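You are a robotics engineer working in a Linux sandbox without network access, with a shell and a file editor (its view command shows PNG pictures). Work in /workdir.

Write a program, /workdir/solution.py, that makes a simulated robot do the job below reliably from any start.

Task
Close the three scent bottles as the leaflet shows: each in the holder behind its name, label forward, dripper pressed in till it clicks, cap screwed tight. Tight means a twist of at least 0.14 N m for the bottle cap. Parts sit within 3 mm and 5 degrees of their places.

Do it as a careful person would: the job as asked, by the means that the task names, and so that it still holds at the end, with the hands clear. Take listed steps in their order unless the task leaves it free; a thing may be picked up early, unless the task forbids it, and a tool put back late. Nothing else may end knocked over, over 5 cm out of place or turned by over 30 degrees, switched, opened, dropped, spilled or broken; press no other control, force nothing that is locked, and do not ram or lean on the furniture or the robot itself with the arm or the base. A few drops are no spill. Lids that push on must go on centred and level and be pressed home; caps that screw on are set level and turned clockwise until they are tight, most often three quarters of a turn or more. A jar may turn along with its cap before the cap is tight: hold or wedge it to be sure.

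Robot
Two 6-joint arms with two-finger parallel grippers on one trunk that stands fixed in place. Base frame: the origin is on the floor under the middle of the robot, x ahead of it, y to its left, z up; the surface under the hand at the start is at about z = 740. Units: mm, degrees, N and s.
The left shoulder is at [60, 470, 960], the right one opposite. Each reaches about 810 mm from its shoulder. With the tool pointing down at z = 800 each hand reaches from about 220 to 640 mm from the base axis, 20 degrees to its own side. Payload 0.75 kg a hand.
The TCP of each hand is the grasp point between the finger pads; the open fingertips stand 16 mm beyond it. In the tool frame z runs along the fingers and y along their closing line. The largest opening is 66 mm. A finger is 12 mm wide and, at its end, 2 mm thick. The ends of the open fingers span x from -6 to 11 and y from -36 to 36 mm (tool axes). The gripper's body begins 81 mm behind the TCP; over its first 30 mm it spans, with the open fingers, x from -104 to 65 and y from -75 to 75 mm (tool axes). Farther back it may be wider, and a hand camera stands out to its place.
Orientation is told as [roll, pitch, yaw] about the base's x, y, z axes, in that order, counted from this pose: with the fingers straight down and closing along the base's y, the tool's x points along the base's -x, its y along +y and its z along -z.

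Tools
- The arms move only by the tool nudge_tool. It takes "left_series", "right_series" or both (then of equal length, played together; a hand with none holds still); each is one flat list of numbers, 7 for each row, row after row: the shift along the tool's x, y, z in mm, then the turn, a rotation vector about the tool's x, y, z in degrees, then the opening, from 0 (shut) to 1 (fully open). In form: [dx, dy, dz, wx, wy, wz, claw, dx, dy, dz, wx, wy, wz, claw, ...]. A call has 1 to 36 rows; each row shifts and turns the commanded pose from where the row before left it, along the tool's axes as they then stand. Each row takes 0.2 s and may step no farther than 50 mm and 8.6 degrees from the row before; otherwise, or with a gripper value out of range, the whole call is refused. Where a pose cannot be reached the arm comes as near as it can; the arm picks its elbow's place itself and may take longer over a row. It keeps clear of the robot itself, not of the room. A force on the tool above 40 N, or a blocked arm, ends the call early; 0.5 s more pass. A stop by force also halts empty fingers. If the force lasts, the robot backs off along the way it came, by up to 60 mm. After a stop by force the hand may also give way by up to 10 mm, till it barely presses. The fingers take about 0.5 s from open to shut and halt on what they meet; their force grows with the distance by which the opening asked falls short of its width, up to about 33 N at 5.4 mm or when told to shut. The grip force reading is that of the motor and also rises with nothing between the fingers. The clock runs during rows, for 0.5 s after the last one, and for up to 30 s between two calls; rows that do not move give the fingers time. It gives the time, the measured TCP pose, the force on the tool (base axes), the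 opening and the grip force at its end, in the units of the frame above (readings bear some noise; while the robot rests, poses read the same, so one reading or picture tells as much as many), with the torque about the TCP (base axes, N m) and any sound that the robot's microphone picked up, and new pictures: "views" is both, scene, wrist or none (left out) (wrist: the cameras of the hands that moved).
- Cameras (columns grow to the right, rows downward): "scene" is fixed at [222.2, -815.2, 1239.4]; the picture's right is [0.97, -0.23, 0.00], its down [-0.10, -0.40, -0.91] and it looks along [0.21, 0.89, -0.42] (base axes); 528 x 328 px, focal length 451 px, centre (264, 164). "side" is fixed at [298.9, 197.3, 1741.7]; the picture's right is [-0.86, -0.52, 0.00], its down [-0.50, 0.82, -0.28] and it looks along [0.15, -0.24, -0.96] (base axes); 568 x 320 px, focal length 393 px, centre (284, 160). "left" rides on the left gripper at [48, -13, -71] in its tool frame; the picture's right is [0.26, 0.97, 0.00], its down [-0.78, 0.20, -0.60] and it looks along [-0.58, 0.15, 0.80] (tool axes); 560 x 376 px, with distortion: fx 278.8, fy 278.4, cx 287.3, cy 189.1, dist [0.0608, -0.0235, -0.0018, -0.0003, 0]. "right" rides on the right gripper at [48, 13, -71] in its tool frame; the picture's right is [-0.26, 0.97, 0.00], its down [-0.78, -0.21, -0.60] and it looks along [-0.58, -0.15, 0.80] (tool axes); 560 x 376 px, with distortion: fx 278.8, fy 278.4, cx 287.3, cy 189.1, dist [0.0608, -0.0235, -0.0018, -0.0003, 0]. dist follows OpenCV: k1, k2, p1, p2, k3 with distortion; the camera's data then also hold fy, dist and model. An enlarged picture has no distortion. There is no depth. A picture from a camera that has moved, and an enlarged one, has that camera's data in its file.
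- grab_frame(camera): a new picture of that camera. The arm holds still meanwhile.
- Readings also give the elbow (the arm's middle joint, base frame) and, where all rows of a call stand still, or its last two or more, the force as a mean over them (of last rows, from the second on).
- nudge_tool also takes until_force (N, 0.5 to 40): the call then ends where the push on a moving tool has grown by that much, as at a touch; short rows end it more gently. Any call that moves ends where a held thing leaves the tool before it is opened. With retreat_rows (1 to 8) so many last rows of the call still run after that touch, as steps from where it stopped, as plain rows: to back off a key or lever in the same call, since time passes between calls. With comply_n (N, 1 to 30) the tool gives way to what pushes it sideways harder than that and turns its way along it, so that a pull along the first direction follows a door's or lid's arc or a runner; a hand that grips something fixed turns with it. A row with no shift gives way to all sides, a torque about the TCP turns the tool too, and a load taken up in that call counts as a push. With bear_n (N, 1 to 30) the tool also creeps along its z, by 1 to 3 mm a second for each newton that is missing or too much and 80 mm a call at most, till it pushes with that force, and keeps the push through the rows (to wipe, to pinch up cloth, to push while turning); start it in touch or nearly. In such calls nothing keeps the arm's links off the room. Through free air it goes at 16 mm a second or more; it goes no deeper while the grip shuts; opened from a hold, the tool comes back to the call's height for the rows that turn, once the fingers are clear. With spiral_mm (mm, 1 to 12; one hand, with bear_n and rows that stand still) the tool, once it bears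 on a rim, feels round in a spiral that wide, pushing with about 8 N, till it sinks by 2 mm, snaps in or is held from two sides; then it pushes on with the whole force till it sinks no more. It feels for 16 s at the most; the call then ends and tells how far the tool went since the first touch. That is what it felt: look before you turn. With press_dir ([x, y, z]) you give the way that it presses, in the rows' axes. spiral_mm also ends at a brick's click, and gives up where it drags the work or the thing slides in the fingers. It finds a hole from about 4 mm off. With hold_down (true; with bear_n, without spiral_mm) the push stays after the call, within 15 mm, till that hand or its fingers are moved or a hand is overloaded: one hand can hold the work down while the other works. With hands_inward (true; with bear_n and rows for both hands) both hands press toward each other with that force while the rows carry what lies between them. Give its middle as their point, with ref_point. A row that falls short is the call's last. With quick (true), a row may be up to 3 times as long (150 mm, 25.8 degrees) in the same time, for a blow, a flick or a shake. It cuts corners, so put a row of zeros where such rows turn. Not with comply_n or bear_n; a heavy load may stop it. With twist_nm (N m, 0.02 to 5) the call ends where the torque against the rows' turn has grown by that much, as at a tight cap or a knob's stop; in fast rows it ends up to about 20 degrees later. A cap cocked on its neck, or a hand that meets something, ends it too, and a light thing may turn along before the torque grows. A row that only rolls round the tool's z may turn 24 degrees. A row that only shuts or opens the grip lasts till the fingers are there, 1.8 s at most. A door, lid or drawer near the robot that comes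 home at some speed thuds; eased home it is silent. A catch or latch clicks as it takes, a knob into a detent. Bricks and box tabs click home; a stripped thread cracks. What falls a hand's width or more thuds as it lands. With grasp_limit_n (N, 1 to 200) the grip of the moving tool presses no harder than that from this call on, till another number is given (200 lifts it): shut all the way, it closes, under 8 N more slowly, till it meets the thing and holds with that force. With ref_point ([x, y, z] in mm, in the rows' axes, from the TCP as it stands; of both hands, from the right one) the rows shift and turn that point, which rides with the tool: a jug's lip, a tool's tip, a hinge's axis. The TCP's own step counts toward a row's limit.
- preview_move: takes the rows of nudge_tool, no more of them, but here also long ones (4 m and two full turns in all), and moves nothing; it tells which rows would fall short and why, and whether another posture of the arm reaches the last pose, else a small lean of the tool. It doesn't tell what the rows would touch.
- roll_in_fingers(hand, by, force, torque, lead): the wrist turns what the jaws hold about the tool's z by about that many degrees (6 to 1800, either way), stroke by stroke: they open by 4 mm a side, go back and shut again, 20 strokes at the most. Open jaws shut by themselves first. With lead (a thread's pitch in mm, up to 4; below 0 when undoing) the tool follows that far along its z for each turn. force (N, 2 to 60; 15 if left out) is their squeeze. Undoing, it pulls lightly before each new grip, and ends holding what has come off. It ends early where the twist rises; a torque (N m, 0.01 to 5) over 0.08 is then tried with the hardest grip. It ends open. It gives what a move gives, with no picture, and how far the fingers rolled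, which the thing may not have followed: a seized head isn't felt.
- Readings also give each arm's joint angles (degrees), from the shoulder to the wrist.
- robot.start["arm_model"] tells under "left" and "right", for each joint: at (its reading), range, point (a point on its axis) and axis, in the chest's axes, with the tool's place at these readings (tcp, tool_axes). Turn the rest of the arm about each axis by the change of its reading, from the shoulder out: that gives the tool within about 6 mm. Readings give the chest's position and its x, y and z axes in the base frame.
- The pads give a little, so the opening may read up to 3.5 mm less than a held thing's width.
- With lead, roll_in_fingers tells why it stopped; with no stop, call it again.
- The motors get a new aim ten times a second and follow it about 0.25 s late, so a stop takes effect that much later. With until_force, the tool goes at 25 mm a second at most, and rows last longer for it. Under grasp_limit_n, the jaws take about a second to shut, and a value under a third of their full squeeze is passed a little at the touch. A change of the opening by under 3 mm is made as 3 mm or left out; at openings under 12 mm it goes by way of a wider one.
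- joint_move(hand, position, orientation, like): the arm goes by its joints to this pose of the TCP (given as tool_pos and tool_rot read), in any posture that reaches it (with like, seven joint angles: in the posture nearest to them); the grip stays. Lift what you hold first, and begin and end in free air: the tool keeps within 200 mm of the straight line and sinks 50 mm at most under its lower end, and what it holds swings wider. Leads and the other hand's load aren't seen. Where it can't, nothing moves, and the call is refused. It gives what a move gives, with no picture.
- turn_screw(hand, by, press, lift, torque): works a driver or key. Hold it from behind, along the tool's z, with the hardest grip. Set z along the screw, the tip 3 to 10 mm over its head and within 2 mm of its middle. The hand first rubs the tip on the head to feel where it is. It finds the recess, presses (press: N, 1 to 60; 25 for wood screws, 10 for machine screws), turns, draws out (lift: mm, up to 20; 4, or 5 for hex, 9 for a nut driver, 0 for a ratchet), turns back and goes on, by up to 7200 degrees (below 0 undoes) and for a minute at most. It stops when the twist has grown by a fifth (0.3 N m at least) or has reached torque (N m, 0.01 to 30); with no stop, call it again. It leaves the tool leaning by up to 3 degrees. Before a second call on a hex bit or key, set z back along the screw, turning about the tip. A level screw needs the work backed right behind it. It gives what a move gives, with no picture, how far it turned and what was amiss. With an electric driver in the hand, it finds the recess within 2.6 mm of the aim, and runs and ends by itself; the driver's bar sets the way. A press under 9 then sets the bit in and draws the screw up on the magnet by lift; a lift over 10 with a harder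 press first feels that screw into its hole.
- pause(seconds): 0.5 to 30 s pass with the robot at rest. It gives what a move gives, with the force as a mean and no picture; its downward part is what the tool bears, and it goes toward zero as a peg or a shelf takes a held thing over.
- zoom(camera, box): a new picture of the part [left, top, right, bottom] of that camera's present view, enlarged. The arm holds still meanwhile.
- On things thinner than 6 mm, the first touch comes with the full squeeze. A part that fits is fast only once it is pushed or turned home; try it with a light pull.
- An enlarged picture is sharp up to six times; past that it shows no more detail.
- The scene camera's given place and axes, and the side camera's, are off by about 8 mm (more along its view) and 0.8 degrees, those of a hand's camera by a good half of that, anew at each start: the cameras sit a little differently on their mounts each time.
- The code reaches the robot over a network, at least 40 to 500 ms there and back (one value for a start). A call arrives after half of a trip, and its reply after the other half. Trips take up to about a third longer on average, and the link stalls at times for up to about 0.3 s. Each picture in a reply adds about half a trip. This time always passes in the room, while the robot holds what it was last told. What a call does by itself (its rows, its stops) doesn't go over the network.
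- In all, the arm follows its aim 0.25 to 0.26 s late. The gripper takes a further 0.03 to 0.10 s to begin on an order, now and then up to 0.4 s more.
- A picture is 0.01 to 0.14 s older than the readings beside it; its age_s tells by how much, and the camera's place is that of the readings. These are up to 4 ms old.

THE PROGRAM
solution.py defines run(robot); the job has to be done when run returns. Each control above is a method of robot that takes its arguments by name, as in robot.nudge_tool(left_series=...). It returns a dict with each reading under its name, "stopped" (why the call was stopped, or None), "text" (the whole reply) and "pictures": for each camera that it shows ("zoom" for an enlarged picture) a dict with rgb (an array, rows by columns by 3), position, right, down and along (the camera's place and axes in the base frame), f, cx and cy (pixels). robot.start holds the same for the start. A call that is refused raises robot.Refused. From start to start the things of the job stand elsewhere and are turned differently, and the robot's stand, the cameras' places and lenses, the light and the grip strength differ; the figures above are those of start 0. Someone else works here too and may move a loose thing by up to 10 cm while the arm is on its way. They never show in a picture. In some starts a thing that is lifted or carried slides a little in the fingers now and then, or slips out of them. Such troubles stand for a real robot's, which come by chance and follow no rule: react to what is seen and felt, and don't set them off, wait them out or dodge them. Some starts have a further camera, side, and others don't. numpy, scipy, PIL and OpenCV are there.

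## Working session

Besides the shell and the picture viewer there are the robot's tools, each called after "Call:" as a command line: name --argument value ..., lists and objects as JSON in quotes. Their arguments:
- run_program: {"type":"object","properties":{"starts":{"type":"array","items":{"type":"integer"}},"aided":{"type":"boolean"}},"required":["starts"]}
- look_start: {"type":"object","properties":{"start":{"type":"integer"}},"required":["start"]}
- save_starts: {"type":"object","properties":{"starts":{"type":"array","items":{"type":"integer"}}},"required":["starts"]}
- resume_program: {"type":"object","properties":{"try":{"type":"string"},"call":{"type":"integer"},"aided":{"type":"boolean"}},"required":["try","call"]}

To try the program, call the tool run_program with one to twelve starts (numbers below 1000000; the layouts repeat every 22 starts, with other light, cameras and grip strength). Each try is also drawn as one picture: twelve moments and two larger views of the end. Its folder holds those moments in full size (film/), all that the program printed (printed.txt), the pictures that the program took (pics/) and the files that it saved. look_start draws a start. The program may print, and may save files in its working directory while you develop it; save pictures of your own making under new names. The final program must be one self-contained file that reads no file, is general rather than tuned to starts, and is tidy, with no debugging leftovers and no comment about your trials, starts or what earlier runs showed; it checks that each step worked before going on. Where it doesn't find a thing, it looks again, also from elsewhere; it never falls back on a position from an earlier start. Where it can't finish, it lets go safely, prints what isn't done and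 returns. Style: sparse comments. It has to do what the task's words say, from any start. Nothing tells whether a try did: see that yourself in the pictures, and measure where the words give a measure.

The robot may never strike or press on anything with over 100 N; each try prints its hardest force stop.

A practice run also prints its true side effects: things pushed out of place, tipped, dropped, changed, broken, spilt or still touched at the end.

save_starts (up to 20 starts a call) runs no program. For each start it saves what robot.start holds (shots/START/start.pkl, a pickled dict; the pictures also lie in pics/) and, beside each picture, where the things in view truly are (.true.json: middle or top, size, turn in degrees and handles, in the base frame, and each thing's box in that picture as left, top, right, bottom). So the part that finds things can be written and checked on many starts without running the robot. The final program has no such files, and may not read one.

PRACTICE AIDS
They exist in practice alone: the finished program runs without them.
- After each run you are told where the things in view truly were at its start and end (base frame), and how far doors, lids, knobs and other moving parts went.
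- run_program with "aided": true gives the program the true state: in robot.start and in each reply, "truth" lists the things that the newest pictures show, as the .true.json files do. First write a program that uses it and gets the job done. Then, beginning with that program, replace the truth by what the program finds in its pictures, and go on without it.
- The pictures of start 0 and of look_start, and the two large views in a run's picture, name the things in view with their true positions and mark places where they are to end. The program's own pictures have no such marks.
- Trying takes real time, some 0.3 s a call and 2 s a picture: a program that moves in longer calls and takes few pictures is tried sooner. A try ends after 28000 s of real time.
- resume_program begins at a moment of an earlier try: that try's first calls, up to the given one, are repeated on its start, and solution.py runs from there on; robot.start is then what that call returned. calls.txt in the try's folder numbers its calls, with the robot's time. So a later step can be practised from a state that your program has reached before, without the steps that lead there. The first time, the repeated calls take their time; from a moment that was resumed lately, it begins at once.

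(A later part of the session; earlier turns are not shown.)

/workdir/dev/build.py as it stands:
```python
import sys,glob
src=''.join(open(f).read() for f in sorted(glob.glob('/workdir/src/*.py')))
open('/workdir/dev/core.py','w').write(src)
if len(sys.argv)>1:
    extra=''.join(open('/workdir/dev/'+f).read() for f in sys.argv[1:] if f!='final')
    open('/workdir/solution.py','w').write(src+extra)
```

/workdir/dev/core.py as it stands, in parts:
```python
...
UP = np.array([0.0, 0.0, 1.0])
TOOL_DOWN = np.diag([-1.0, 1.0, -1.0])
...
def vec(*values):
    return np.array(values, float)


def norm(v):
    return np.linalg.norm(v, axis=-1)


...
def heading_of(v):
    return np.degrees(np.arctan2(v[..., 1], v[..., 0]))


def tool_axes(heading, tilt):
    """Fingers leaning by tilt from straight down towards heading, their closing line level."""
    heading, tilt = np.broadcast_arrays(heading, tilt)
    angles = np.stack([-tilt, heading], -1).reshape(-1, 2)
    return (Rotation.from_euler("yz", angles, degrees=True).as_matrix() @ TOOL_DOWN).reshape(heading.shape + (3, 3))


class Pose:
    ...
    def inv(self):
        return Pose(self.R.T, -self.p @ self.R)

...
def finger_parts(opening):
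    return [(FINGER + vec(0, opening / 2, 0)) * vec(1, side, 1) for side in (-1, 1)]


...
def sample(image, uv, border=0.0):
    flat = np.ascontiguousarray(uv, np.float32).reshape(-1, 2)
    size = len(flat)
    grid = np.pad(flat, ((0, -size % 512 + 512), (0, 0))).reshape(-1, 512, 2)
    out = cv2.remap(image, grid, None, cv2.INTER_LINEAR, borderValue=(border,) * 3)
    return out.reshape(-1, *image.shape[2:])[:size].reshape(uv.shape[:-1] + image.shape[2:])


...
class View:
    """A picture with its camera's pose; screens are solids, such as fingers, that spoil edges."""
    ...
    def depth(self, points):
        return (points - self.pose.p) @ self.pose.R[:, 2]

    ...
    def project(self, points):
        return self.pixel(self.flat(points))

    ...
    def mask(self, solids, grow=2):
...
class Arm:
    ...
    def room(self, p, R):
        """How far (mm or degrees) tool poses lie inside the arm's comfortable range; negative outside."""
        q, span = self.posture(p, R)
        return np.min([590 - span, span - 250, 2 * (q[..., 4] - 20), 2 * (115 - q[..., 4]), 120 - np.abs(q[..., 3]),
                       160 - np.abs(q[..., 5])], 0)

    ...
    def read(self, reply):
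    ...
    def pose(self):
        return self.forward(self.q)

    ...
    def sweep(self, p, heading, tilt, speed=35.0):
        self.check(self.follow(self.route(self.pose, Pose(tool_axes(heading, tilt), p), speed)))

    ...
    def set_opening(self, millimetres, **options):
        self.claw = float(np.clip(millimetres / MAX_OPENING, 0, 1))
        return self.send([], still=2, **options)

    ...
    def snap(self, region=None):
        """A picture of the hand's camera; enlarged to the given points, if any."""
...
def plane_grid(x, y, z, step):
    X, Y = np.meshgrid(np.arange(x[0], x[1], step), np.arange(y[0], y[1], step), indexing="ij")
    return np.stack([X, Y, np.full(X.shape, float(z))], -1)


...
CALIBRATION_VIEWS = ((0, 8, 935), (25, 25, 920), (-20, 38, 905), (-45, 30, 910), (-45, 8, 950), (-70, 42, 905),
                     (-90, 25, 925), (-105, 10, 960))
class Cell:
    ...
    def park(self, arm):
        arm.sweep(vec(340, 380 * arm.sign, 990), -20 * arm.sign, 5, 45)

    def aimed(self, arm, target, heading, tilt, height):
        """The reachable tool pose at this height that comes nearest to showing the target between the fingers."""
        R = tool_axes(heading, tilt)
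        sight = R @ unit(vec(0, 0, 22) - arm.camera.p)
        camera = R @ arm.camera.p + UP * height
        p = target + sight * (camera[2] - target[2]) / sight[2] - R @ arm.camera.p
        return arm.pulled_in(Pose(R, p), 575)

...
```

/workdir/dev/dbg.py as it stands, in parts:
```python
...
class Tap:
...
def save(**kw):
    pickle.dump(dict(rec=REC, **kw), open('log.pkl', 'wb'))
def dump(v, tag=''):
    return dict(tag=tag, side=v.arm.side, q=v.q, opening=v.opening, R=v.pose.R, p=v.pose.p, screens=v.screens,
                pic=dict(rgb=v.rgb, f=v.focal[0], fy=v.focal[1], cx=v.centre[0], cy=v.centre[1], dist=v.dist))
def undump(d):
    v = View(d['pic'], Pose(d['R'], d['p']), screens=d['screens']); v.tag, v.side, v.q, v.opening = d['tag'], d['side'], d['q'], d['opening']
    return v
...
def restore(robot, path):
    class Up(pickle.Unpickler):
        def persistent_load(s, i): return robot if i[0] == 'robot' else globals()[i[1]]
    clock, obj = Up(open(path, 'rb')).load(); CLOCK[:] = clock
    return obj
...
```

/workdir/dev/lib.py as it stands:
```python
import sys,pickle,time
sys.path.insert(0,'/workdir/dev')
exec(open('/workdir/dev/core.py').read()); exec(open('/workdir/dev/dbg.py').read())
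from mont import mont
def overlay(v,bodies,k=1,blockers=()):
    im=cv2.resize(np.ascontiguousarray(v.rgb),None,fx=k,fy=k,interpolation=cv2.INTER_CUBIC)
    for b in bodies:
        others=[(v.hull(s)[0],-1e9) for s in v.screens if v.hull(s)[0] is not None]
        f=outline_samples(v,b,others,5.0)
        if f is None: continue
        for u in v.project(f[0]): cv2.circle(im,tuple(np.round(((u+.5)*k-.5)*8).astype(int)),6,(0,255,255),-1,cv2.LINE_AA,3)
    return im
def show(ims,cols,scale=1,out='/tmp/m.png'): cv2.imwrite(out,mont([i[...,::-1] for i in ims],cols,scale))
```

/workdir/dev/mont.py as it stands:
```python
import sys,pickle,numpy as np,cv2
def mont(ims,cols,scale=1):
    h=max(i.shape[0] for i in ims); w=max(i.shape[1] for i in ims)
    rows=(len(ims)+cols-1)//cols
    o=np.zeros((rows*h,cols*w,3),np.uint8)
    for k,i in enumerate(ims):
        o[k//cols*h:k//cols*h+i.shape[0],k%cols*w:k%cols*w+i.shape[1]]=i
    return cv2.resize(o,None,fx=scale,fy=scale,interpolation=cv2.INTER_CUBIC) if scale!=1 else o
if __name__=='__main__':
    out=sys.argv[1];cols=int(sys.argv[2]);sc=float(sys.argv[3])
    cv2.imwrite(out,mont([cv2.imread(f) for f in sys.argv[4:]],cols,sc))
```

```bash
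cd /workdir && cut -c1-230 runs/015_start0/printed.txt
```

```text
[646s #529] settled 1 [-0.15 -0.02 -0.5 ] [ 0.1  -0.18 -0.22]
[648s #530] shut [ 0.32 -0.28 81.  ] 80.5 [-3.7 -3.8  2.3] [-0.18  0.14  0.17] spin -0.1 lag [ 0.2  -0.72 -0.75] 28.8 23.2 [128.0] [-91.0]
[652s #531] TEXT nudge_tool ['stopped in row 11 (right hand): the torque grew by the amount asked; the commanded pose is now the measured one']
[652s #531] turn 25 0.15 stopped in row 11 (right hand): the torque grew by the amount asked; the commanded pose is now the measured one [-0.92  0.16 80.09] 51.9 [-5.9 -3.9 -1.1] [ 0.14 -0.31 -0.06] spin -0.01 lag [0. 0. 0.] 28.2 
[655s #535] both [-0.38  0.16 82.08] [ 536.5  -105.    830.72] yaw -33.26 lean [-0.8   1.19] moved [0.41 0.2  1.85] 0.94 105 [ 537.05 -105.09  748.64] yaw -0.25 lean [-0.12 -0.06] 0.81 grip 28.2 20.4
[655s #535] after [-1.11 -0.   80.16] 52.1 [-4.2 -3.6 -1.4] [ 0.17 -0.32 -0.05] spin -0.02 lag [-0.07 -0.18  0.24] 28.2 20.4 [128.0] [-91.0]
[665s #543] unsettled [0.36 0.22 5.88] [ 0.46 -0.81 -0.19]
[667s #544] shut [-1.44 -0.43 73.83] 80.1 [12.3  5.   0.3] [-0.04  0.26  0.16] spin -0.03 lag [ 0.31 -0.15 -0.14] 29.1 23.2 [128.0] [-91.0]
[674s #545] TEXT nudge_tool ['stopped in row 25 (right hand): the held thing left the tool; the commanded pose is now the measured one']
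[674s #545] turn 25 0.3 stopped in row 25 (right hand): the held thing left the tool; the commanded pose is now the measured one [-13.32   0.81  68.48] 6.9 [-0.5  1.2  2.6] [ 0.03 -0.12  0.06] spin -0.05 lag [0. 0. 0.] 0.0 1.6 [12
[677s #549] both [-13.57  -1.13  69.11] [ 523.65 -104.65  817.79] yaw -78.38 lean [-2.69  0.37] moved [-0.05 -0.28  0.61] 0.3 108 [ 537.22 -103.6   748.67] yaw 0.03 lean [-0.    0.07] 0.32 grip 0.0 0.6
[677s #549] after [-13.5    0.83  68.48] 6.9 [1.  1.7 1.4] [-0.17  0.13 -0.03] spin -0.04 lag [ 0.01  0.01 -0.02] 0.0 0.6 [129.0] [-90.0]
[687s #557] unsettled [0.18 0.61 2.7 ] [ 0.65 -0.49 -0.18]
[688s #558] shut [-0.85 -1.39 76.41] 80.1 [-6.6 -3.1  1.2] [ 0.18 -0.26 -0.17] spin 0.04 lag [ 0.18 -0.22 -0.12] 28.8 33.1 [129.0] [-90.0]
[693s #559] TEXT nudge_tool ['stopped in row 11 (right hand): the torque grew by the amount asked; the commanded pose is now the measured one']
[693s #559] turn 200 0.3 stopped in row 11 (right hand): the torque grew by the amount asked; the commanded pose is now the measured one [-2.58 -2.9  76.11] 50.8 [ 2.6  1.4 -0.4] [-0.07 -0.03  0.01] spin -0.04 lag [0. 0. 0.] 27.6 
[696s #563] both [-3.5  -3.59 76.21] [ 534.03 -108.8   824.77] yaw -34.56 lean [3.75 6.19] moved [-0.54 -0.61  0.28] 0.29 108 [ 537.75 -105.2   748.57] yaw -0.26 lean [-0.15 -0.02] 0.78 grip 27.6 30.0
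[696s #563] after [-2.63 -3.   75.8 ] 50.7 [ 2.6  1.3 -0.1] [-0.09 -0.01  0.01] spin -0.04 lag [-0.14  0.03  0.07] 27.6 30.0 [128.0] [-91.0]
[704s #569] settled 2 [0.23 0.16 1.9 ] [ 0.36 -0.44 -0.5 ]
[705s #570] shut [-0.1   0.21 79.22] 80.5 [-4.8 -4.   0.8] [-0.08 -0.16 -0.03] spin -0.05 lag [ 0.11 -0.1   0.11] 28.8 33.1 [128.0] [-91.0]
[713s #571] TEXT nudge_tool ['stopped in row 22 (right hand): the held thing left the tool; the commanded pose is now the measured one']
[713s #571] turn 200 0.5 stopped in row 22 (right hand): the held thing left the tool; the commanded pose is now the measured one [-9.67 -0.52 70.03] 16.3 [3.8 4.6 6.2] [-0.36  0.18 -0.11] spin -0.03 lag [0. 0. 0.] 0.0 25.4 [131.0
[716s #575] both [-9.82 -0.53 70.96] [ 527.74 -105.28  819.7 ] yaw -68.98 lean [2.02 1.03] moved [0.7  0.34 1.11] 0.28 105 [ 537.53 -104.75  748.74] yaw 0.06 lean [0.02 0.01] 0.26 grip 0.0 25.6
[716s #575] after [-10.17  -0.42  69.89] 16.3 [2.1 3.2 5.8] [-0.34  0.16 -0.06] spin -0.07 lag [-0.21  0.02  0.16] 0.0 25.6 [131.0] [-90.0]
[724s #581] settled 2 [ 0.47 -0.69  1.5 ] [ 0.29 -0.24 -0.41]
[725s #582] shut [-0.78  1.07 79.81] 80.5 [-12.6  -6.7   0.2] [ 0.04 -0.28 -0.08] spin -0.05 lag [ 0.11 -0.01  0.21] 28.8 32.7 [131.0] [-90.0]
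[730s #583] TEXT nudge_tool ['stopped in row 22 (right hand): the force on the tool passed its limit at 40 N (the readings are from after the stop); the commanded pose is now the measured one']
[730s #583] turn 200 None stopped in row 22 (right hand): the force on the tool passed its limit at 40 N (the readings are from after the stop); the commanded pose is now the measured one [-10.2    0.09  77.68] 20.3 [-4.2 -1.1  7.
[733s #587] both [-12.62  -1.89  78.26] [ 526.02 -105.32  826.97] yaw -64.85 lean [-1.42  0.38] moved [-0.87 -0.29  0.61] 0.31 114 [ 538.65 -103.53  748.72] yaw -0.07 lean [-0.01  0.05] 0.32 grip 17.1 32.7
[733s #587] after [-10.31   0.17  77.66] 20.5 [-4.4 -0.7  7.1] [-0.38  0.22 -0.02] spin -0.11 lag [-0.19  0.09  0.26] 17.1 32.7 [129.0] [-90.0]
[740s #592] settled 1 [0.91 0.25 1.8 ] [ 0.29 -0.25 -0.33]
[742s #593] shut [-1.    0.19 79.3 ] 80.4 [-11.2  -6.6  -0.4] [-0.06 -0.15 -0.03] spin -0.05 lag [ 0.21 -0.14 -0.03] 28.8 33.3 [130.0] [-89.0]
[743s #594] step None [-0.85 -1.39 79.06] 72.5 [14.3  7.7  3.6] [0.01 0.28 0.42] spin -0.25 lag [-0.48 -0.26  1.5 ] 28.8 33.1 [127.0] [-92.0]
[744s #595] step None [-1.9  -2.2  78.48] 63.1 [10.7  7.9  3.3] [-0.04  0.22  0.21] spin -0.11 lag [-0.75 -0.03  1.46] 28.2 32.4 [127.0] [-92.0]
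[746s #596] step None [-1.91 -1.9  78.23] 54.5 [11.6  7.1  2.6] [-0.01  0.34  0.51] spin -0.33 lag [-0.26 -0.36  1.68] 27.6 32.6 [127.0] [-92.0]
[747s #597] step None [-3.11 -3.16 77.99] 45.2 [10.1  4.9  2.9] [0.03 0.46 0.52] spin -0.31 lag [ 0.14 -0.35  1.33] 27.9 33.1 [127.0] [-92.0]
[748s #598] step None [-4.15 -2.3  77.9 ] 35.6 [5.9 4.1 4.2] [-0.14  0.37  0.1 ] spin -0.04 lag [-0.61 -0.47  1.29] 27.6 32.9 [127.0] [-91.0]
[749s #599] step None [-4.12 -0.17 78.44] 26.8 [-14.4 -10.4   7.2] [ 0.28 -0.11  0.39] spin -0.26 lag [-0.49  0.09  1.39] 26.4 33.3 [128.0] [-91.0]
[751s #600] step None [-9.46  1.02 76.77] 17.2 [-19.9 -14.1  10. ] [ 0.12 -0.02  0.07] spin -0.01 lag [-0.77 -0.18  0.75] 18.0 33.0 [129.0] [-90.0]
[752s #601] TEXT nudge_tool ['stopped in row 3 (right hand): the held thing left the tool; the commanded pose is now the measured one']
[752s #601] step stopped in row 3 (right hand): the held thing left the tool; the commanded pose is now the measured one [-13.36   0.36  68.51] 8.7 [3.8 3.9 2.8] [-0.28  0.18 -0.11] spin -0.01 lag [0. 0. 0.] 0.0 22.3 [129.0] [-90.
[754s #602] step None [-13.32   1.22  70.62] -1.6 [-21.7 -15.7  -4.9] [0.37 0.04 0.06] spin 0.11 lag [-1.23  0.23  0.06] 0.0 22.9 [129.0] [-90.0]
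[755s #603] step None [-13.59   1.94  71.07] -10.8 [-21.  -16.6  -5.6] [0.31 0.08 0.07] spin 0.06 lag [-0.98 -0.14 -0.23] 0.0 22.9 [129.0] [-90.0]
[757s #607] both [-14.66   0.23  72.77] [ 524.4  -103.35  821.46] yaw -96.11 lean [0.09 0.27] moved [ 0.6  -0.24  1.65] 0.31 99 [ 538.96 -103.75  748.68] yaw -0.09 lean [0.08 0.12] 0.36 grip 0.0 23.0
[757s #607] after [-13.4    2.09  71.11] -10.8 [-19.  -15.6  -5.3] [0.33 0.05 0.08] spin 0.07 lag [-0.88 -0.15 -0.29] 0.0 23.0 [129.0] [-90.0]
```

```bash
cd /workdir
cat > dev/an7.py <<'EOF'
exec(open('/workdir/dev/lib.py').read())
for run in ('013','014','015'):
    rec=pickle.load(open(f'/workdir/runs/{run}_start0/log.pkl','rb'))['rec']
    row=[]
    for name,kw,r,_ in rec:
        if name!='nudge_tool' or 'right_series' not in kw: continue
        s=np.array(kw['right_series']).reshape(-1,7)
        if s[-1,6]>0:
            if row: print(run,' | '.join(row)); row=[]
            continue
        if np.abs(s[:,3:6]).sum()<6: continue
        R=Rotation.from_euler('xyz',r['right_tool_rot'],degrees=True).as_matrix()@TOOL_DOWN
        T=np.array(r['right_wrist_torque'])
        row.append(f"{heading_of(R[:,2]):.0f} q6 {r['right_joint angles'][6]:.0f} S {T@R[:,2]:.2f} Tz {T[2]:.2f}")
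    if row: print(run,' | '.join(row))
EOF
python3 dev/an7.py | cut -c1-330
```

```text
013 86 q6 -61 S -0.00 Tz -0.16 | 71 q6 -48 S 0.04 Tz 0.12 | 57 q6 -28 S 0.00 Tz 0.09 | 43 q6 -3 S 0.02 Tz 0.03 | 29 q6 22 S -0.02 Tz 0.04 | 14 q6 44 S -0.08 Tz 0.15 | -1 q6 62 S -0.04 Tz 0.12
013 71 q6 -48 S 0.02 Tz 0.13 | 57 q6 -28 S 0.05 Tz 0.08 | 43 q6 -3 S 0.03 Tz 0.03 | 28 q6 22 S -0.04 Tz 0.06 | 14 q6 45 S -0.02 Tz 0.09 | -1 q6 62 S -0.05 Tz 0.13
013 71 q6 -48 S 0.02 Tz 0.14 | 57 q6 -28 S 0.01 Tz 0.10 | 43 q6 -3 S 0.02 Tz 0.03 | 28 q6 22 S -0.09 Tz 0.07 | 14 q6 45 S -0.11 Tz 0.10 | -1 q6 63 S -0.15 Tz 0.19
013 70 q6 -48 S 0.02 Tz 0.12 | 57 q6 -28 S -0.00 Tz 0.09 | 43 q6 -3 S -0.01 Tz 0.04 | 29 q6 23 S -0.07 Tz 0.08 | 13 q6 46 S -0.01 Tz 0.10 | -1 q6 62 S -0.05 Tz 0.12
013 71 q6 -48 S 0.06 Tz 0.12 | 56 q6 -28 S 0.04 Tz 0.08 | 43 q6 -3 S -0.02 Tz 0.06 | 28 q6 23 S 0.01 Tz 0.02 | 14 q6 46 S -0.07 Tz 0.11 | -2 q6 63 S -0.06 Tz 0.18
013 70 q6 -48 S 0.00 Tz 0.13 | 57 q6 -28 S -0.03 Tz 0.15 | 43 q6 -3 S -0.01 Tz 0.05 | 28 q6 23 S -0.03 Tz 0.06 | 14 q6 45 S -0.02 Tz 0.10 | -2 q6 63 S -0.06 Tz 0.16
013 70 q6 -48 S -0.00 Tz 0.16 | 57 q6 -28 S -0.00 Tz 0.09 | 42 q6 -2 S -0.04 Tz 0.04 | 28 q6 23 S -0.08 Tz 0.08 | 13 q6 46 S -0.06 Tz 0.11 | -2 q6 63 S -0.04 Tz 0.12
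014 76 q6 -55 S 0.05 Tz 0.14 | 68 q6 -44 S -0.01 Tz -0.07 | 60 q6 -32 S 0.06 Tz 0.12 | 51 q6 -18 S -0.01 Tz 0.08 | 43 q6 -3 S -0.02 Tz 0.05 | 34 q6 13 S -0.02 Tz 0.05 | 25 q6 28 S -0.07 Tz 0.13 | 16 q6 41 S -0.12 Tz 0.26 | 7 q6 53 S -0.16 Tz 0.28 | -2 q6 63 S -0.07 Tz 0.16
014 77 q6 -56 S -0.24 Tz 0.36 | 68 q6 -44 S -0.12 Tz 0.24 | 60 q6 -33 S -0.12 Tz 0.27 | 51 q6 -20 S -0.39 Tz 0.59
015 52 q6 -22 S -0.02 Tz -0.06
015 10 q6 49 S -0.05 Tz 0.06
015 52 q6 -21 S -0.04 Tz 0.01
015 20 q6 36 S -0.02 Tz -0.11
015 23 q6 30 S -0.02 Tz -0.09
015 72 q6 -51 S -0.24 Tz 0.42 | 64 q6 -40 S -0.10 Tz 0.21 | 55 q6 -27 S -0.32 Tz 0.51 | 46 q6 -12 S -0.30 Tz 0.52 | 39 q6 4 S -0.03 Tz 0.10 | 30 q6 20 S -0.26 Tz 0.39 | 22 q6 35 S -0.02 Tz 0.07 | 13 q6 46 S 0.01 Tz -0.11 | 3 q6 59 S 0.10 Tz 0.06 | -7 q6 69 S 0.06 Tz 0.07
```

```bash
cd /workdir && python3 dev/mont.py /tmp/m.png 3 0.95 $(for i in 0 1 2 3 4 5 6 7 8 9 10 11; do echo shots/$i/pics/000_scene.png; done); python3 - <<'EOF'
import pickle
s=pickle.load(open('/workdir/shots/0/start.pkl','rb'))
print(s['arm_model']['left']['range'], s['arm_model']['right']['range'])
import os
print([ (i,os.path.exists(f'/workdir/shots/{i}/pics/000_side.png')) for i in range(12)])
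EOF
```

```text
[[-175.0, 175.0], [-104.0, 70.0], [0.0, 0.0], [2.0, 178.0], [-175.0, 175.0], [-105.0, 126.0], [-175.0, 175.0]] [[-175.0, 175.0], [-104.0, 70.0], [0.0, 0.0], [2.0, 178.0], [-175.0, 175.0], [-105.0, 126.0], [-175.0, 175.0]]
[(0, True), (1, True), (2, True), (3, True), (4, True), (5, True), (6, True), (7, True), (8, True), (9, True), (10, True), (11, True)]
```

View /tmp/m.png

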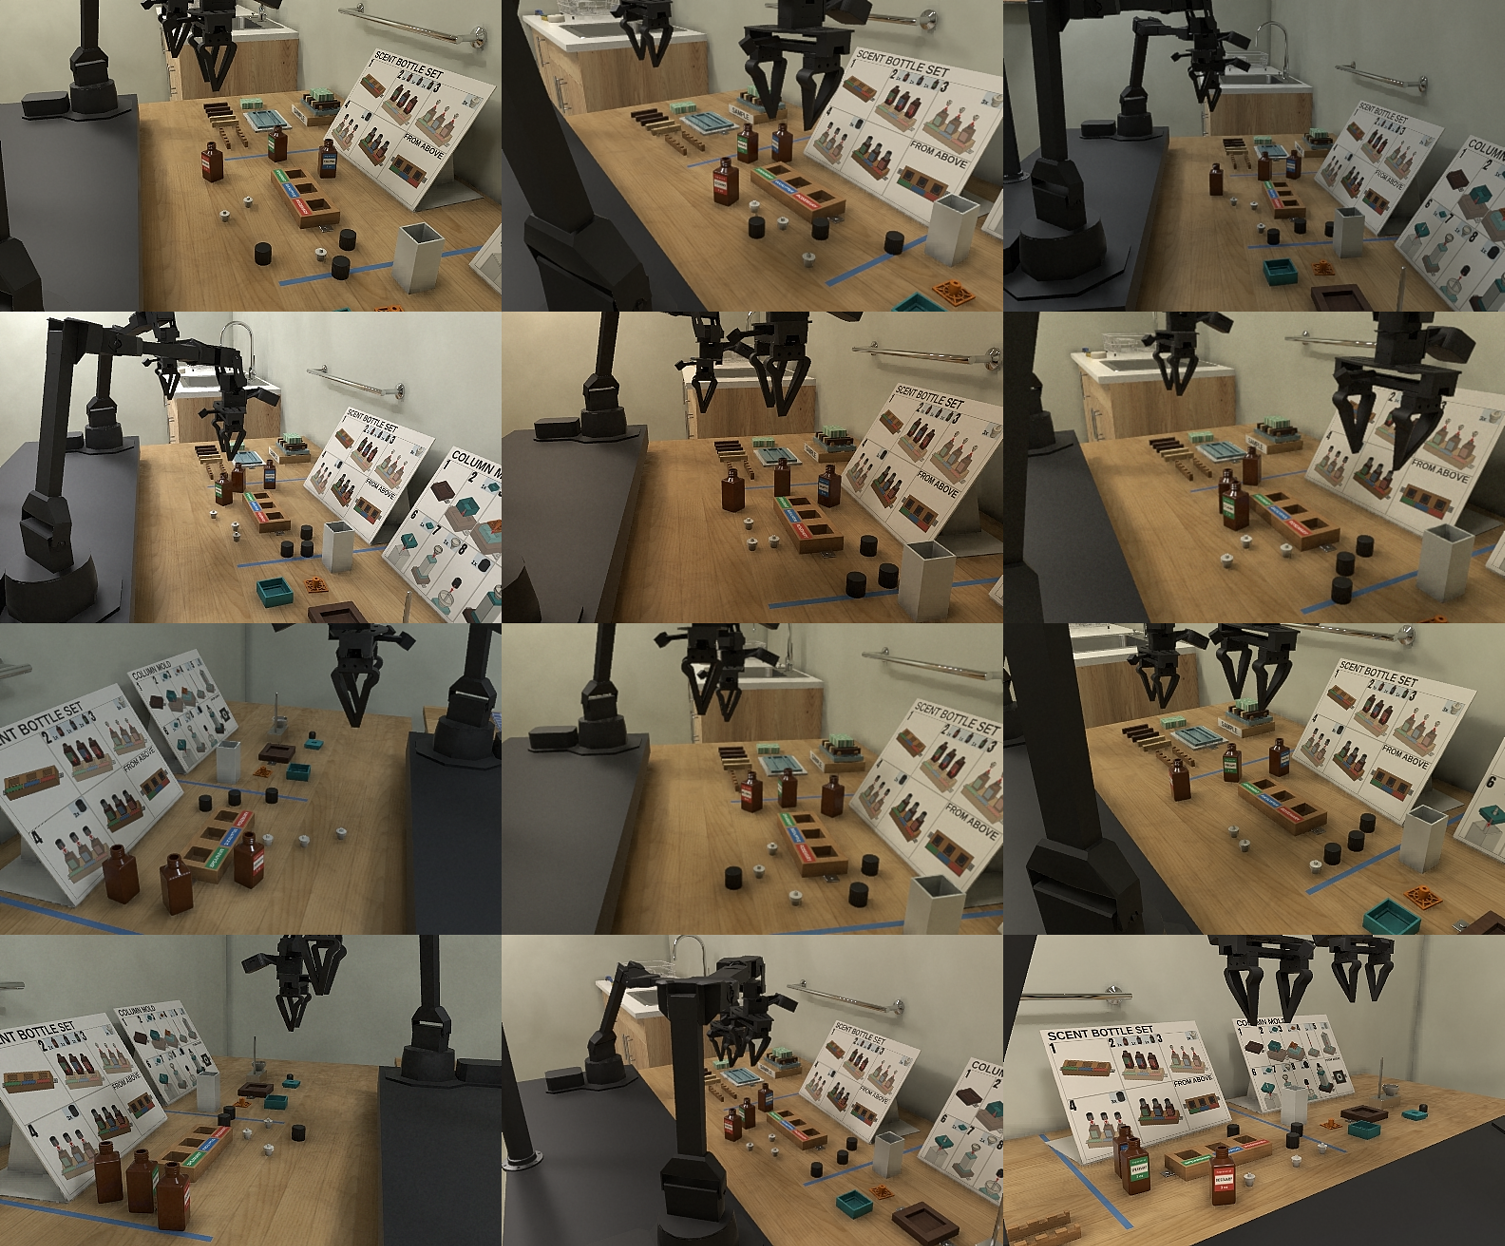

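```bash
cd /workdir && python3 - <<'EOF'
import json,glob
for i in range(12):
    T={}
    for f in glob.glob(f'shots/{i}/pics/*.true.json'):
        j=json.load(open(f))
        for t in (j if isinstance(j,list) else j['things']):
            T[(t['name'],tuple(t['centre']))]=t
    o=[]
    for (n,c),t in sorted(T.items()):
        if n.endswith('scent bottle'): o.append(f"{n[0]}({c[0]:.0f},{c[1]:.0f},{(t['yaw']+90+180)%360-180:.0f})")
    d=[f"({c[0]:.0f},{c[1]:.0f})" for (n,c),t in sorted(T.items()) if n=='dripper']
    k=[f"({c[0]:.0f},{c[1]:.0f})" for (n,c),t in sorted(T.items()) if n=='bottle cap']
    x=[f"{n[:6]}({c[0]:.0f},{c[1]:.0f},{t['yaw']:.0f})" for (n,c),t in sorted(T.items()) if n in('square tube','scent bottle leaflet') or 'holder' in n]
    print(i,*o,'D',*d,'C',*k,*x)
    if i in(0,1): print([(n,c,t['size']) for (n,c),t in sorted(T.items()) if 'bottle' not in n and n!='dripper'])
EOF
```

```text
0 e(631,71,78) r(351,125,27) s(539,193,13) D (344,-68) (405,-26) (489,-237) C (388,-213) (507,-283) (554,-212) square(618,-330,-87)
[('foot cup', (448.0, -410.0, 752.0), [58.0, 58.0, 25.0]), ('square tube', (618.0, -330.0, 790.0), [50.0, 50.0, 100.0])]
1 e(617,36,-6) r(396,-74,25) s(544,81,16) D (404,-329) (422,-140) (433,-219) C (382,-209) (476,-274) (553,-373) square(618,-430,-87)
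[('foot cup', (448.0, -510.0, 752.0), [58.0, 58.0, 25.0]), ('notched rail', (423.0, 255.0, 750.0), [128.0, 10.0, 20.0]), ('notched rail', (475.0, 255.0, 750.0), [128.0, 10.0, 20.0]), ('pattern screen', (543.0, -495.0, 750.0), [42.0, 42.0, 20.0]), ('square tube', (618.0, -430.0, 790.0), [50.0, 50.0, 100.0])]
2 e(610,182,48) r(345,64,-9) s(511,173,-26) D (388,-30) (439,-208) (441,-68) C (461,-263) (537,-215) (609,-241)
3 e(600,175,78) r(494,169,-26) s(429,78,28) D (383,-17) (420,-163) (428,-104) C (524,-257) (571,-266) (598,-187) square(618,-330,-87)
4 e(621,31,29) r(396,48,-138) s(528,110,-105) D (404,-152) (413,-63) (447,-150) C (540,-321) (601,-307) (613,-206) square(618,-380,-87)
5 e(557,208,-132) r(438,82,-26) s(424,8,19) D (348,-122) (405,-77) (455,-137) C (468,-279) (518,-223) (586,-191) square(618,-330,-87)
6 e(626,152,81) r(439,49,-17) s(528,147,49) D (301,-138) (368,-87) (437,-68) C (479,-249) (559,-211) (614,-165) square(618,-330,-87)
7 e(629,118,-148) r(444,172,39) s(535,184,3) D (410,-123) (450,-47) (456,-209) C (362,-141) (558,-220) (614,-137) square(618,-330,-87)
8 e(640,21,100) r(372,48,-12) s(523,61,44) D (379,-220) (387,-166) (445,-346) C (493,-337) (558,-333) (625,-300) square(618,-430,-87)
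9 e(601,162,-144) r(464,204,10) s(531,175,12) D (390,-79) (429,-236) (457,-154) C (346,-184) (532,-211) (540,-275) square(618,-330,-87)
10 e(526,157,101) r(345,24,25) s(417,75,5) D (357,-63) (404,-123) (438,-47) C (452,-256) (548,-239) (616,-192) square(618,-330,-87)
11 e(587,150,-4) r(385,65,-26) s(513,164,-4) D (402,-7) (411,-137) (427,-232) C (496,-208) (547,-271) (632,-138) square(618,-330,-87)
```

```bash
cd /workdir && cat > dev/t8.py <<'EOF'
def run(robot):
    robot=Tap(robot);c=restore(robot,'/workdir/runs/009_start0/state52.pkl');L,R=c.arms;out=[]
    try:
        c.park(L);R.sweep(vec(430,-140,900),0,0);R.set_opening(66)
        L.sweep(vec(430,130,985),-90,55)
        for h,t,o in ((0,0,66),(90,0,66),(-90,0,66),(0,0,30),(45,0,30),(90,0,30),(90,-40,30)):
            R.sweep(vec(430,-140,900),h,t);R.set_opening(o)
            v=L.snap();d=dump(v);d['tool']=(R.pose.R,R.pose.p,R.opening,R.q);out.append(d)
        for o in (66,45,28,19,0):
            R.sweep(vec(400,-140,990),0,0) if o==66 else None
            R.set_opening(o);out.append(dump(R.snap(),'own'))
        R.sweep(vec(380,-200,1000),170,0);out.append(dump(R.snap(),'plate'))
        R.sweep(vec(380,-300,950),150,10);out.append(dump(R.snap(),'plate'))
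    except Exception: traceback.print_exc(file=__import__('sys').stdout)
    save(views=out)
EOF
python3 dev/build.py dbg.py x1.py t8.py
```

```text
(no output)
```

Call:
resume_program --try "009_start0" --call 52

```text
start 0: the program ran to its end; ended at 172 s after 56 calls; force stops 0; side effects: none; picture: runs/016_start0/film.png
truly, at the start (base frame, mm): spearmint scent bottle middle [539.0, 193.0, 788.0], turned -77.0 degrees; eucalyptus scent bottle middle [631.0, 71.0, 788.0], turned -12.0 degrees; rosemary scent bottle middle [351.0, 125.0, 788.0], turned -63.0 degrees; dripper middle [405.0, -26.0, 752.0], turned -77.0 degrees; bottle cap middle [388.0, -213.0, 755.0], turned 76.0 degrees; dripper middle [344.0, -68.0, 752.0], turned 115.0 degrees; bottle cap middle [554.0, -212.0, 755.0], turned 72.0 degrees; dripper middle [489.0, -237.0, 752.0], turned 102.0 degrees; bottle cap middle [507.0, -283.0, 755.0], turned 104.0 degrees; foot cup middle [448.0, -410.0, 752.0], turned -86.0 degrees; square tube middle [618.0, -330.0, 790.0], turned -87.0 degrees
truly, at the end (base frame, mm): spearmint scent bottle middle [539.0, 193.0, 788.0], turned -77.0 degrees; eucalyptus scent bottle middle [631.0, 71.0, 788.0], turned -12.0 degrees; rosemary scent bottle middle [351.0, 125.0, 788.0], turned -63.0 degrees; dripper middle [405.0, -26.0, 752.0], turned -77.0 degrees; bottle cap middle [388.0, -213.0, 755.0], turned 76.0 degrees; dripper middle [344.0, -68.0, 752.0], turned 115.0 degrees; bottle cap middle [554.0, -212.0, 755.0], turned 72.0 degrees; dripper middle [489.0, -237.0, 752.0], turned 102.0 degrees; bottle cap middle [507.0, -283.0, 755.0], turned 104.0 degrees; foot cup middle [448.0, -410.0, 752.0], turned -86.0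 degrees; pattern screen middle [543.0, -395.0, 750.0], turned -96.0 degrees; square tube middle [618.0, -330.0, 790.0], turned -87.0 degrees; notched rail middle [423.0, 355.0, 750.0], turned -90.0 degrees; notched rail middle [475.0, 355.0, 750.0], turned -90.0 degrees; scent bottle leaflet middle [819.0, 77.0, 873.0], turned -85.0 degrees; light slat middle [448.0, 478.0, 749.0], turned 0.0 degrees
```

```bash
cd /workdir && cat runs/016_start0/printed.txt; cat > dev/hand0.py <<'EOF'
exec(open('/workdir/dev/lib.py').read())
D=pickle.load(open('/workdir/runs/016_start0/log.pkl','rb'))['views']
ims=[]
def line(im,v,P,col):
    u=v.project(np.linspace(P[0],P[1],12))*2+.5
    cv2.polylines(im,[np.round(u).astype(np.int32)],False,col,1,cv2.LINE_AA)
for d in [D[i] for i in (0,1,3,5)]:
    v=undump(d);im=cv2.resize(np.clip(255*(v.rgb/255.)**.55,0,255).astype(np.uint8),None,fx=2,fy=2,interpolation=cv2.INTER_CUBIC)
    T=Pose(*d['tool'][:2]);Q=T.inv()(v.pose.p)
    ax=0 if abs(Q[1])>abs(Q[0]) else 1
    e=np.eye(3)[ax]
    for z in range(20,-221,-20):
        line(im,v,T(np.array([e*-120+UP*z,e*120+UP*z])),(255,255,0) if z%100==0 else (0,160,255))
    for a in range(-120,121,20):
        line(im,v,T(np.array([e*a+UP*20,e*a-UP*220])),(255,255,0) if a==0 else (255,0,0) if a==100 else (0,160,255))
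    print(Q)
    ims.append(im[:, 100:1020])
show(ims,2)
EOF
python3 dev/hand0.py
```

```text
[ 14.21 351.27 -90.45]
[-351.75   15.5   -86.28]
[ 12.28 351.37 -90.59]
[-351.8    13.41  -89.23]
```

View /tmp/m.png

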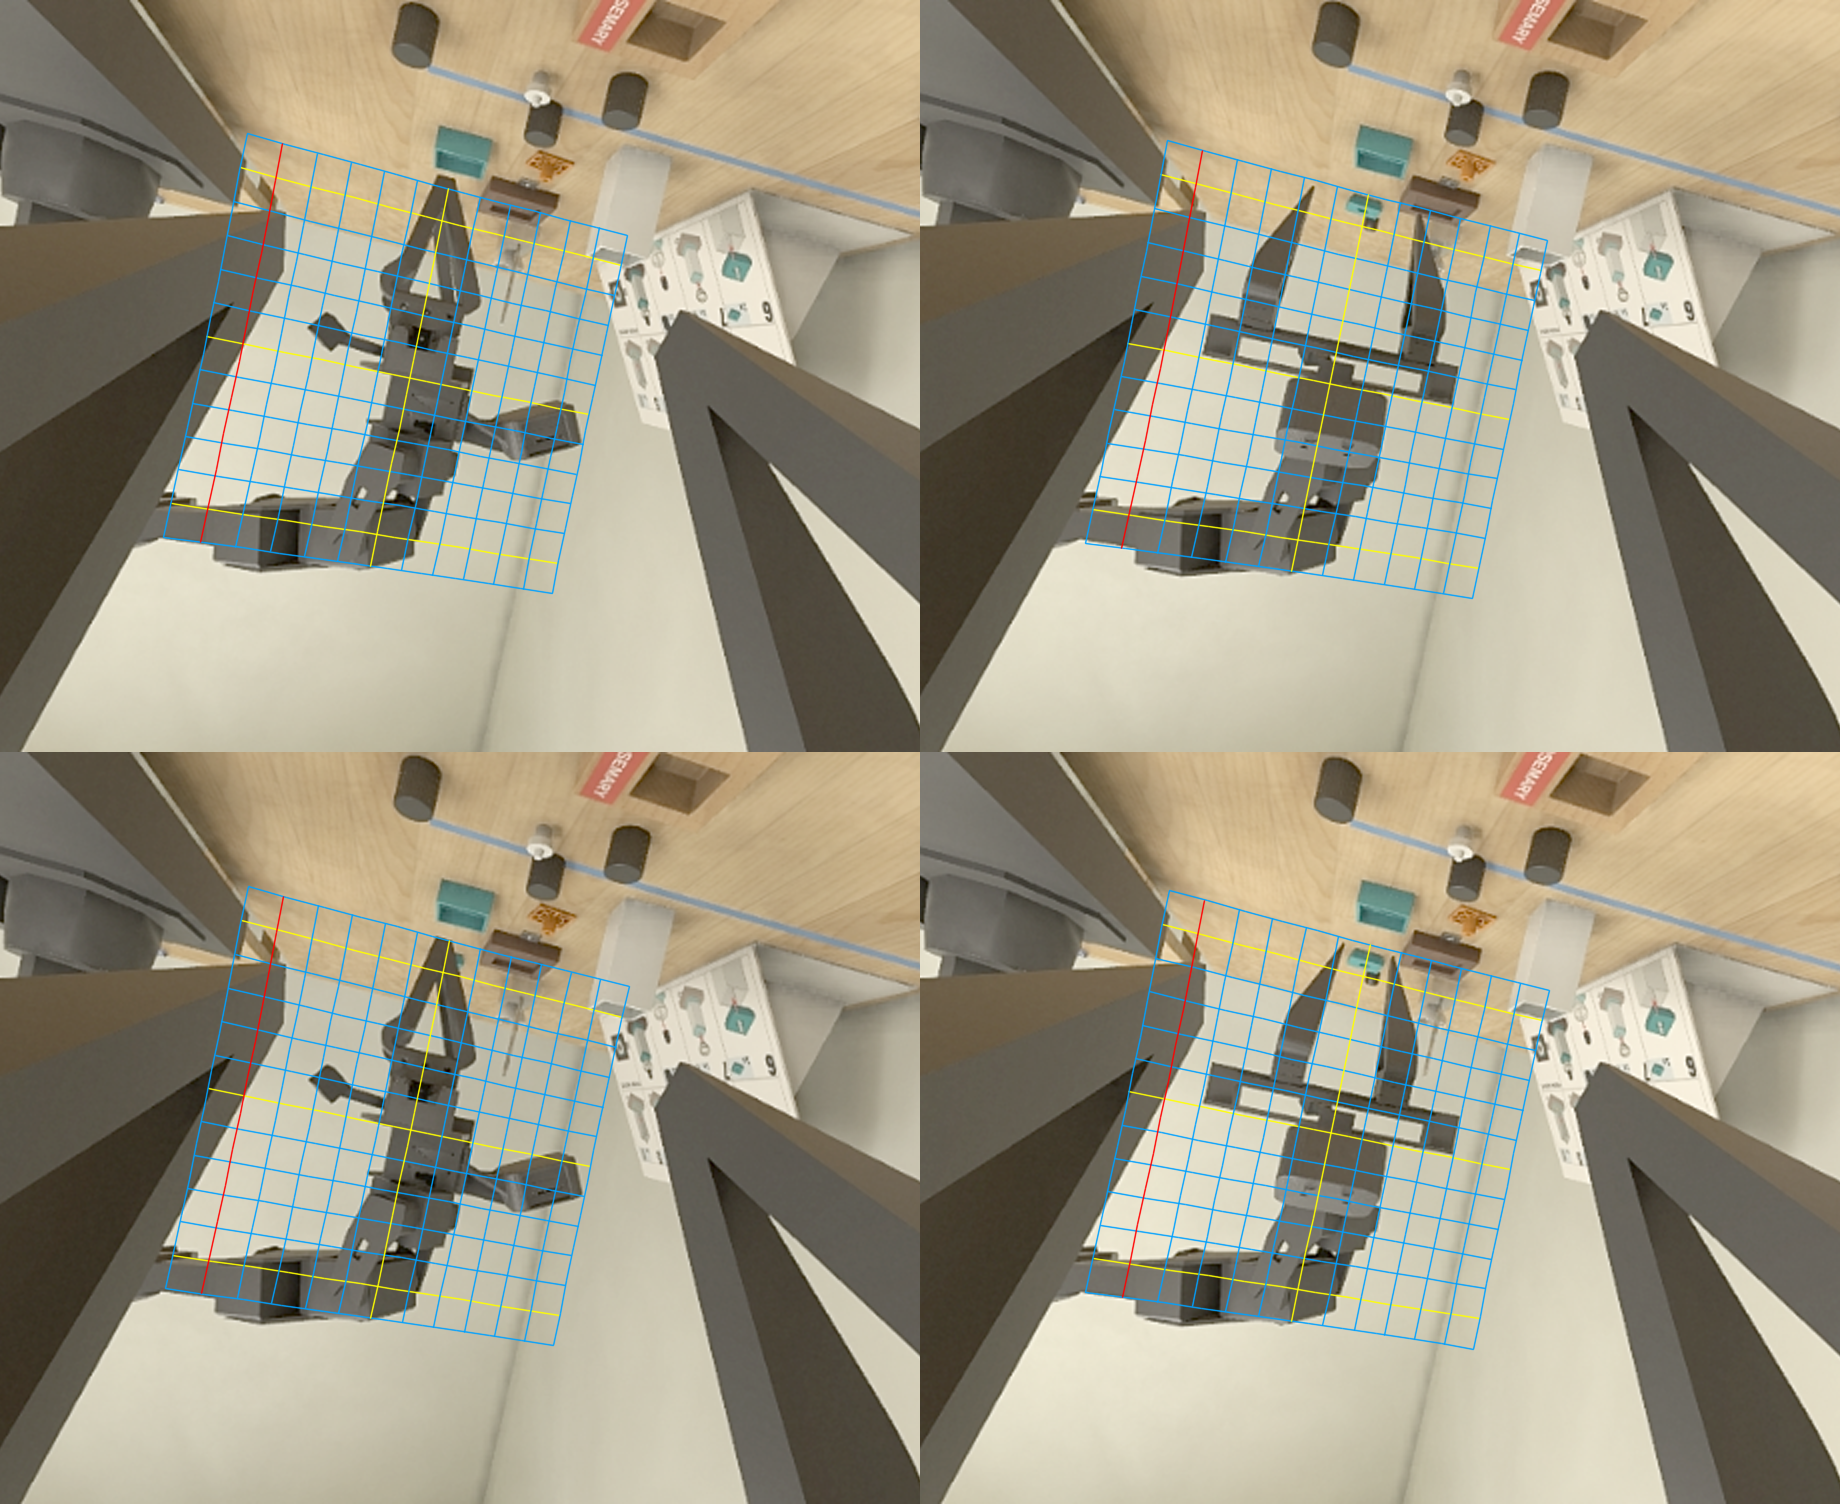

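```bash
cd /workdir && cat > dev/hand1.py <<'EOF'
exec(open('/workdir/dev/lib.py').read())
D=pickle.load(open('/workdir/runs/016_start0/log.pkl','rb'))['views']
ims=[]
def line(im,v,P,col):
    P=np.linspace(P[0],P[1],60);P=P[v.depth(P)>20]
    if len(P)>1: cv2.polylines(im,[np.round(v.project(P)).astype(np.int32)],False,col,1,cv2.LINE_AA)
for d in D[7:]+D[:1]:
    v=undump(d);im=np.clip(255*(v.rgb/255.)**.55,0,255).astype(np.uint8)
    m=v.mask(v.screens,0).astype(np.uint8)
    cv2.drawContours(im,cv2.findContours(m,cv2.RETR_LIST,cv2.CHAIN_APPROX_NONE)[0],-1,(0,255,0),1)
    if d['tag']!='own':
        for x,col in ((180,(255,0,0)),(200,(255,255,0)),(220,(0,255,255))):
            line(im,v,np.array([[x,-700,740],[x,700,740.]]),col)
            line(im,v,np.array([[x,-700,840],[x,700,840.]]),col)
    ims.append(im)
show(ims,3)
EOF
python3 dev/hand1.py
```

```text
(no output)
```

View /tmp/m.png

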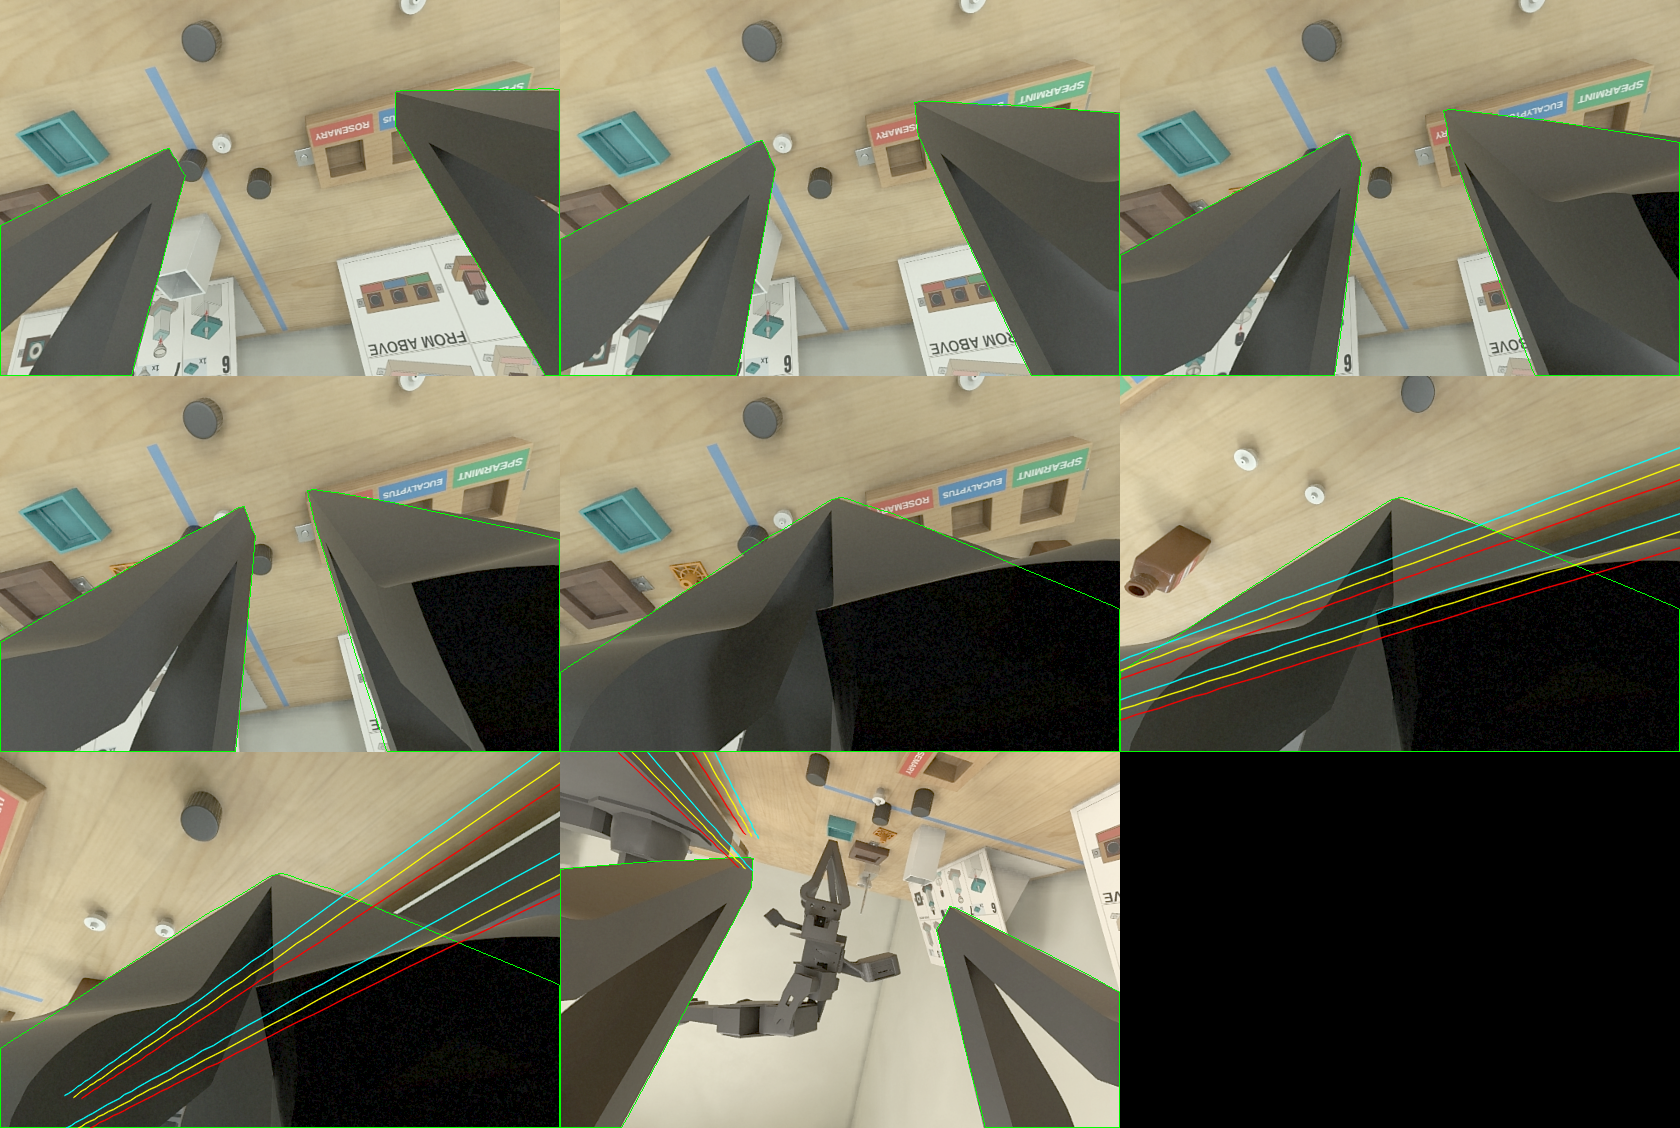

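```bash
cd /workdir
cat > dev/cover.py <<'EOF'
exec(open('/workdir/dev/lib.py').read())
class Rb: start=pickle.load(open('/workdir/shots/0/start.pkl','rb'))
c=Cell(Rb);y0=-30
G=plane_grid((220,720),(y0-400,y0+400),755,4)
def cover(arm,T):
    v=View(arm.first_picture,T@arm.camera,screens=[T(p) for p in finger_parts(66)])
    uv=v.project(G);return (sample((~v.mask(v.screens)).astype(np.float32),uv)>.9)&(v.depth(G)>10)&(norm(G-v.pose.p)<560)
ims=[];tot=0
for x,y,z,h,t in ((310,130,1060,0,0),(450,300,1020,-85,5),(610,300,940,-110,15),(400,-20,1040,15,10)):
    for arm in c.arms:
        T=Pose(tool_axes(h*arm.sign,t),(x,y0+y*arm.sign,z));print(arm.side,arm.room(T.p,T.R),[arm.room(T.p+vec(0,-100,0),T.R)])
        m=cover(arm,T);tot=tot+m;ims.append(np.dstack([m*200]*3).astype(np.uint8)[::-1,::-1])
cal=0
for arm in c.arms:
    for h,t,z in CALIBRATION_VIEWS: cal=cal+cover(arm,c.aimed(arm,vec(518,y0,770),h*arm.sign,t,z))
for m in (tot,cal): ims.append(cv2.applyColorMap((np.minimum(m,6)*42).astype(np.uint8),cv2.COLORMAP_JET)[::-1,::-1,::-1])
show([np.pad(i,((1,1),(1,1),(0,0)),constant_values=255) for i in ims],4,2)
EOF
python3 dev/cover.py
```

```text
left 37.47596588052886 [np.float64(-21.168207877340365)]
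right 45.985965549112734 [np.float64(51.74466496657425)]
left 61.69615499336675 [np.float64(43.979311708556)]
right 63.98633923704023 [np.float64(63.923383340674945)]
left -22.643692572023497 [np.float64(-54.67719067469443)]
right -10.275648017323192 [np.float64(-3.3498693643448405)]
left -81.25656309756334 [np.float64(-162.58747778756924)]
right -34.84273992419401 [np.float64(36.25320640668974)]
```

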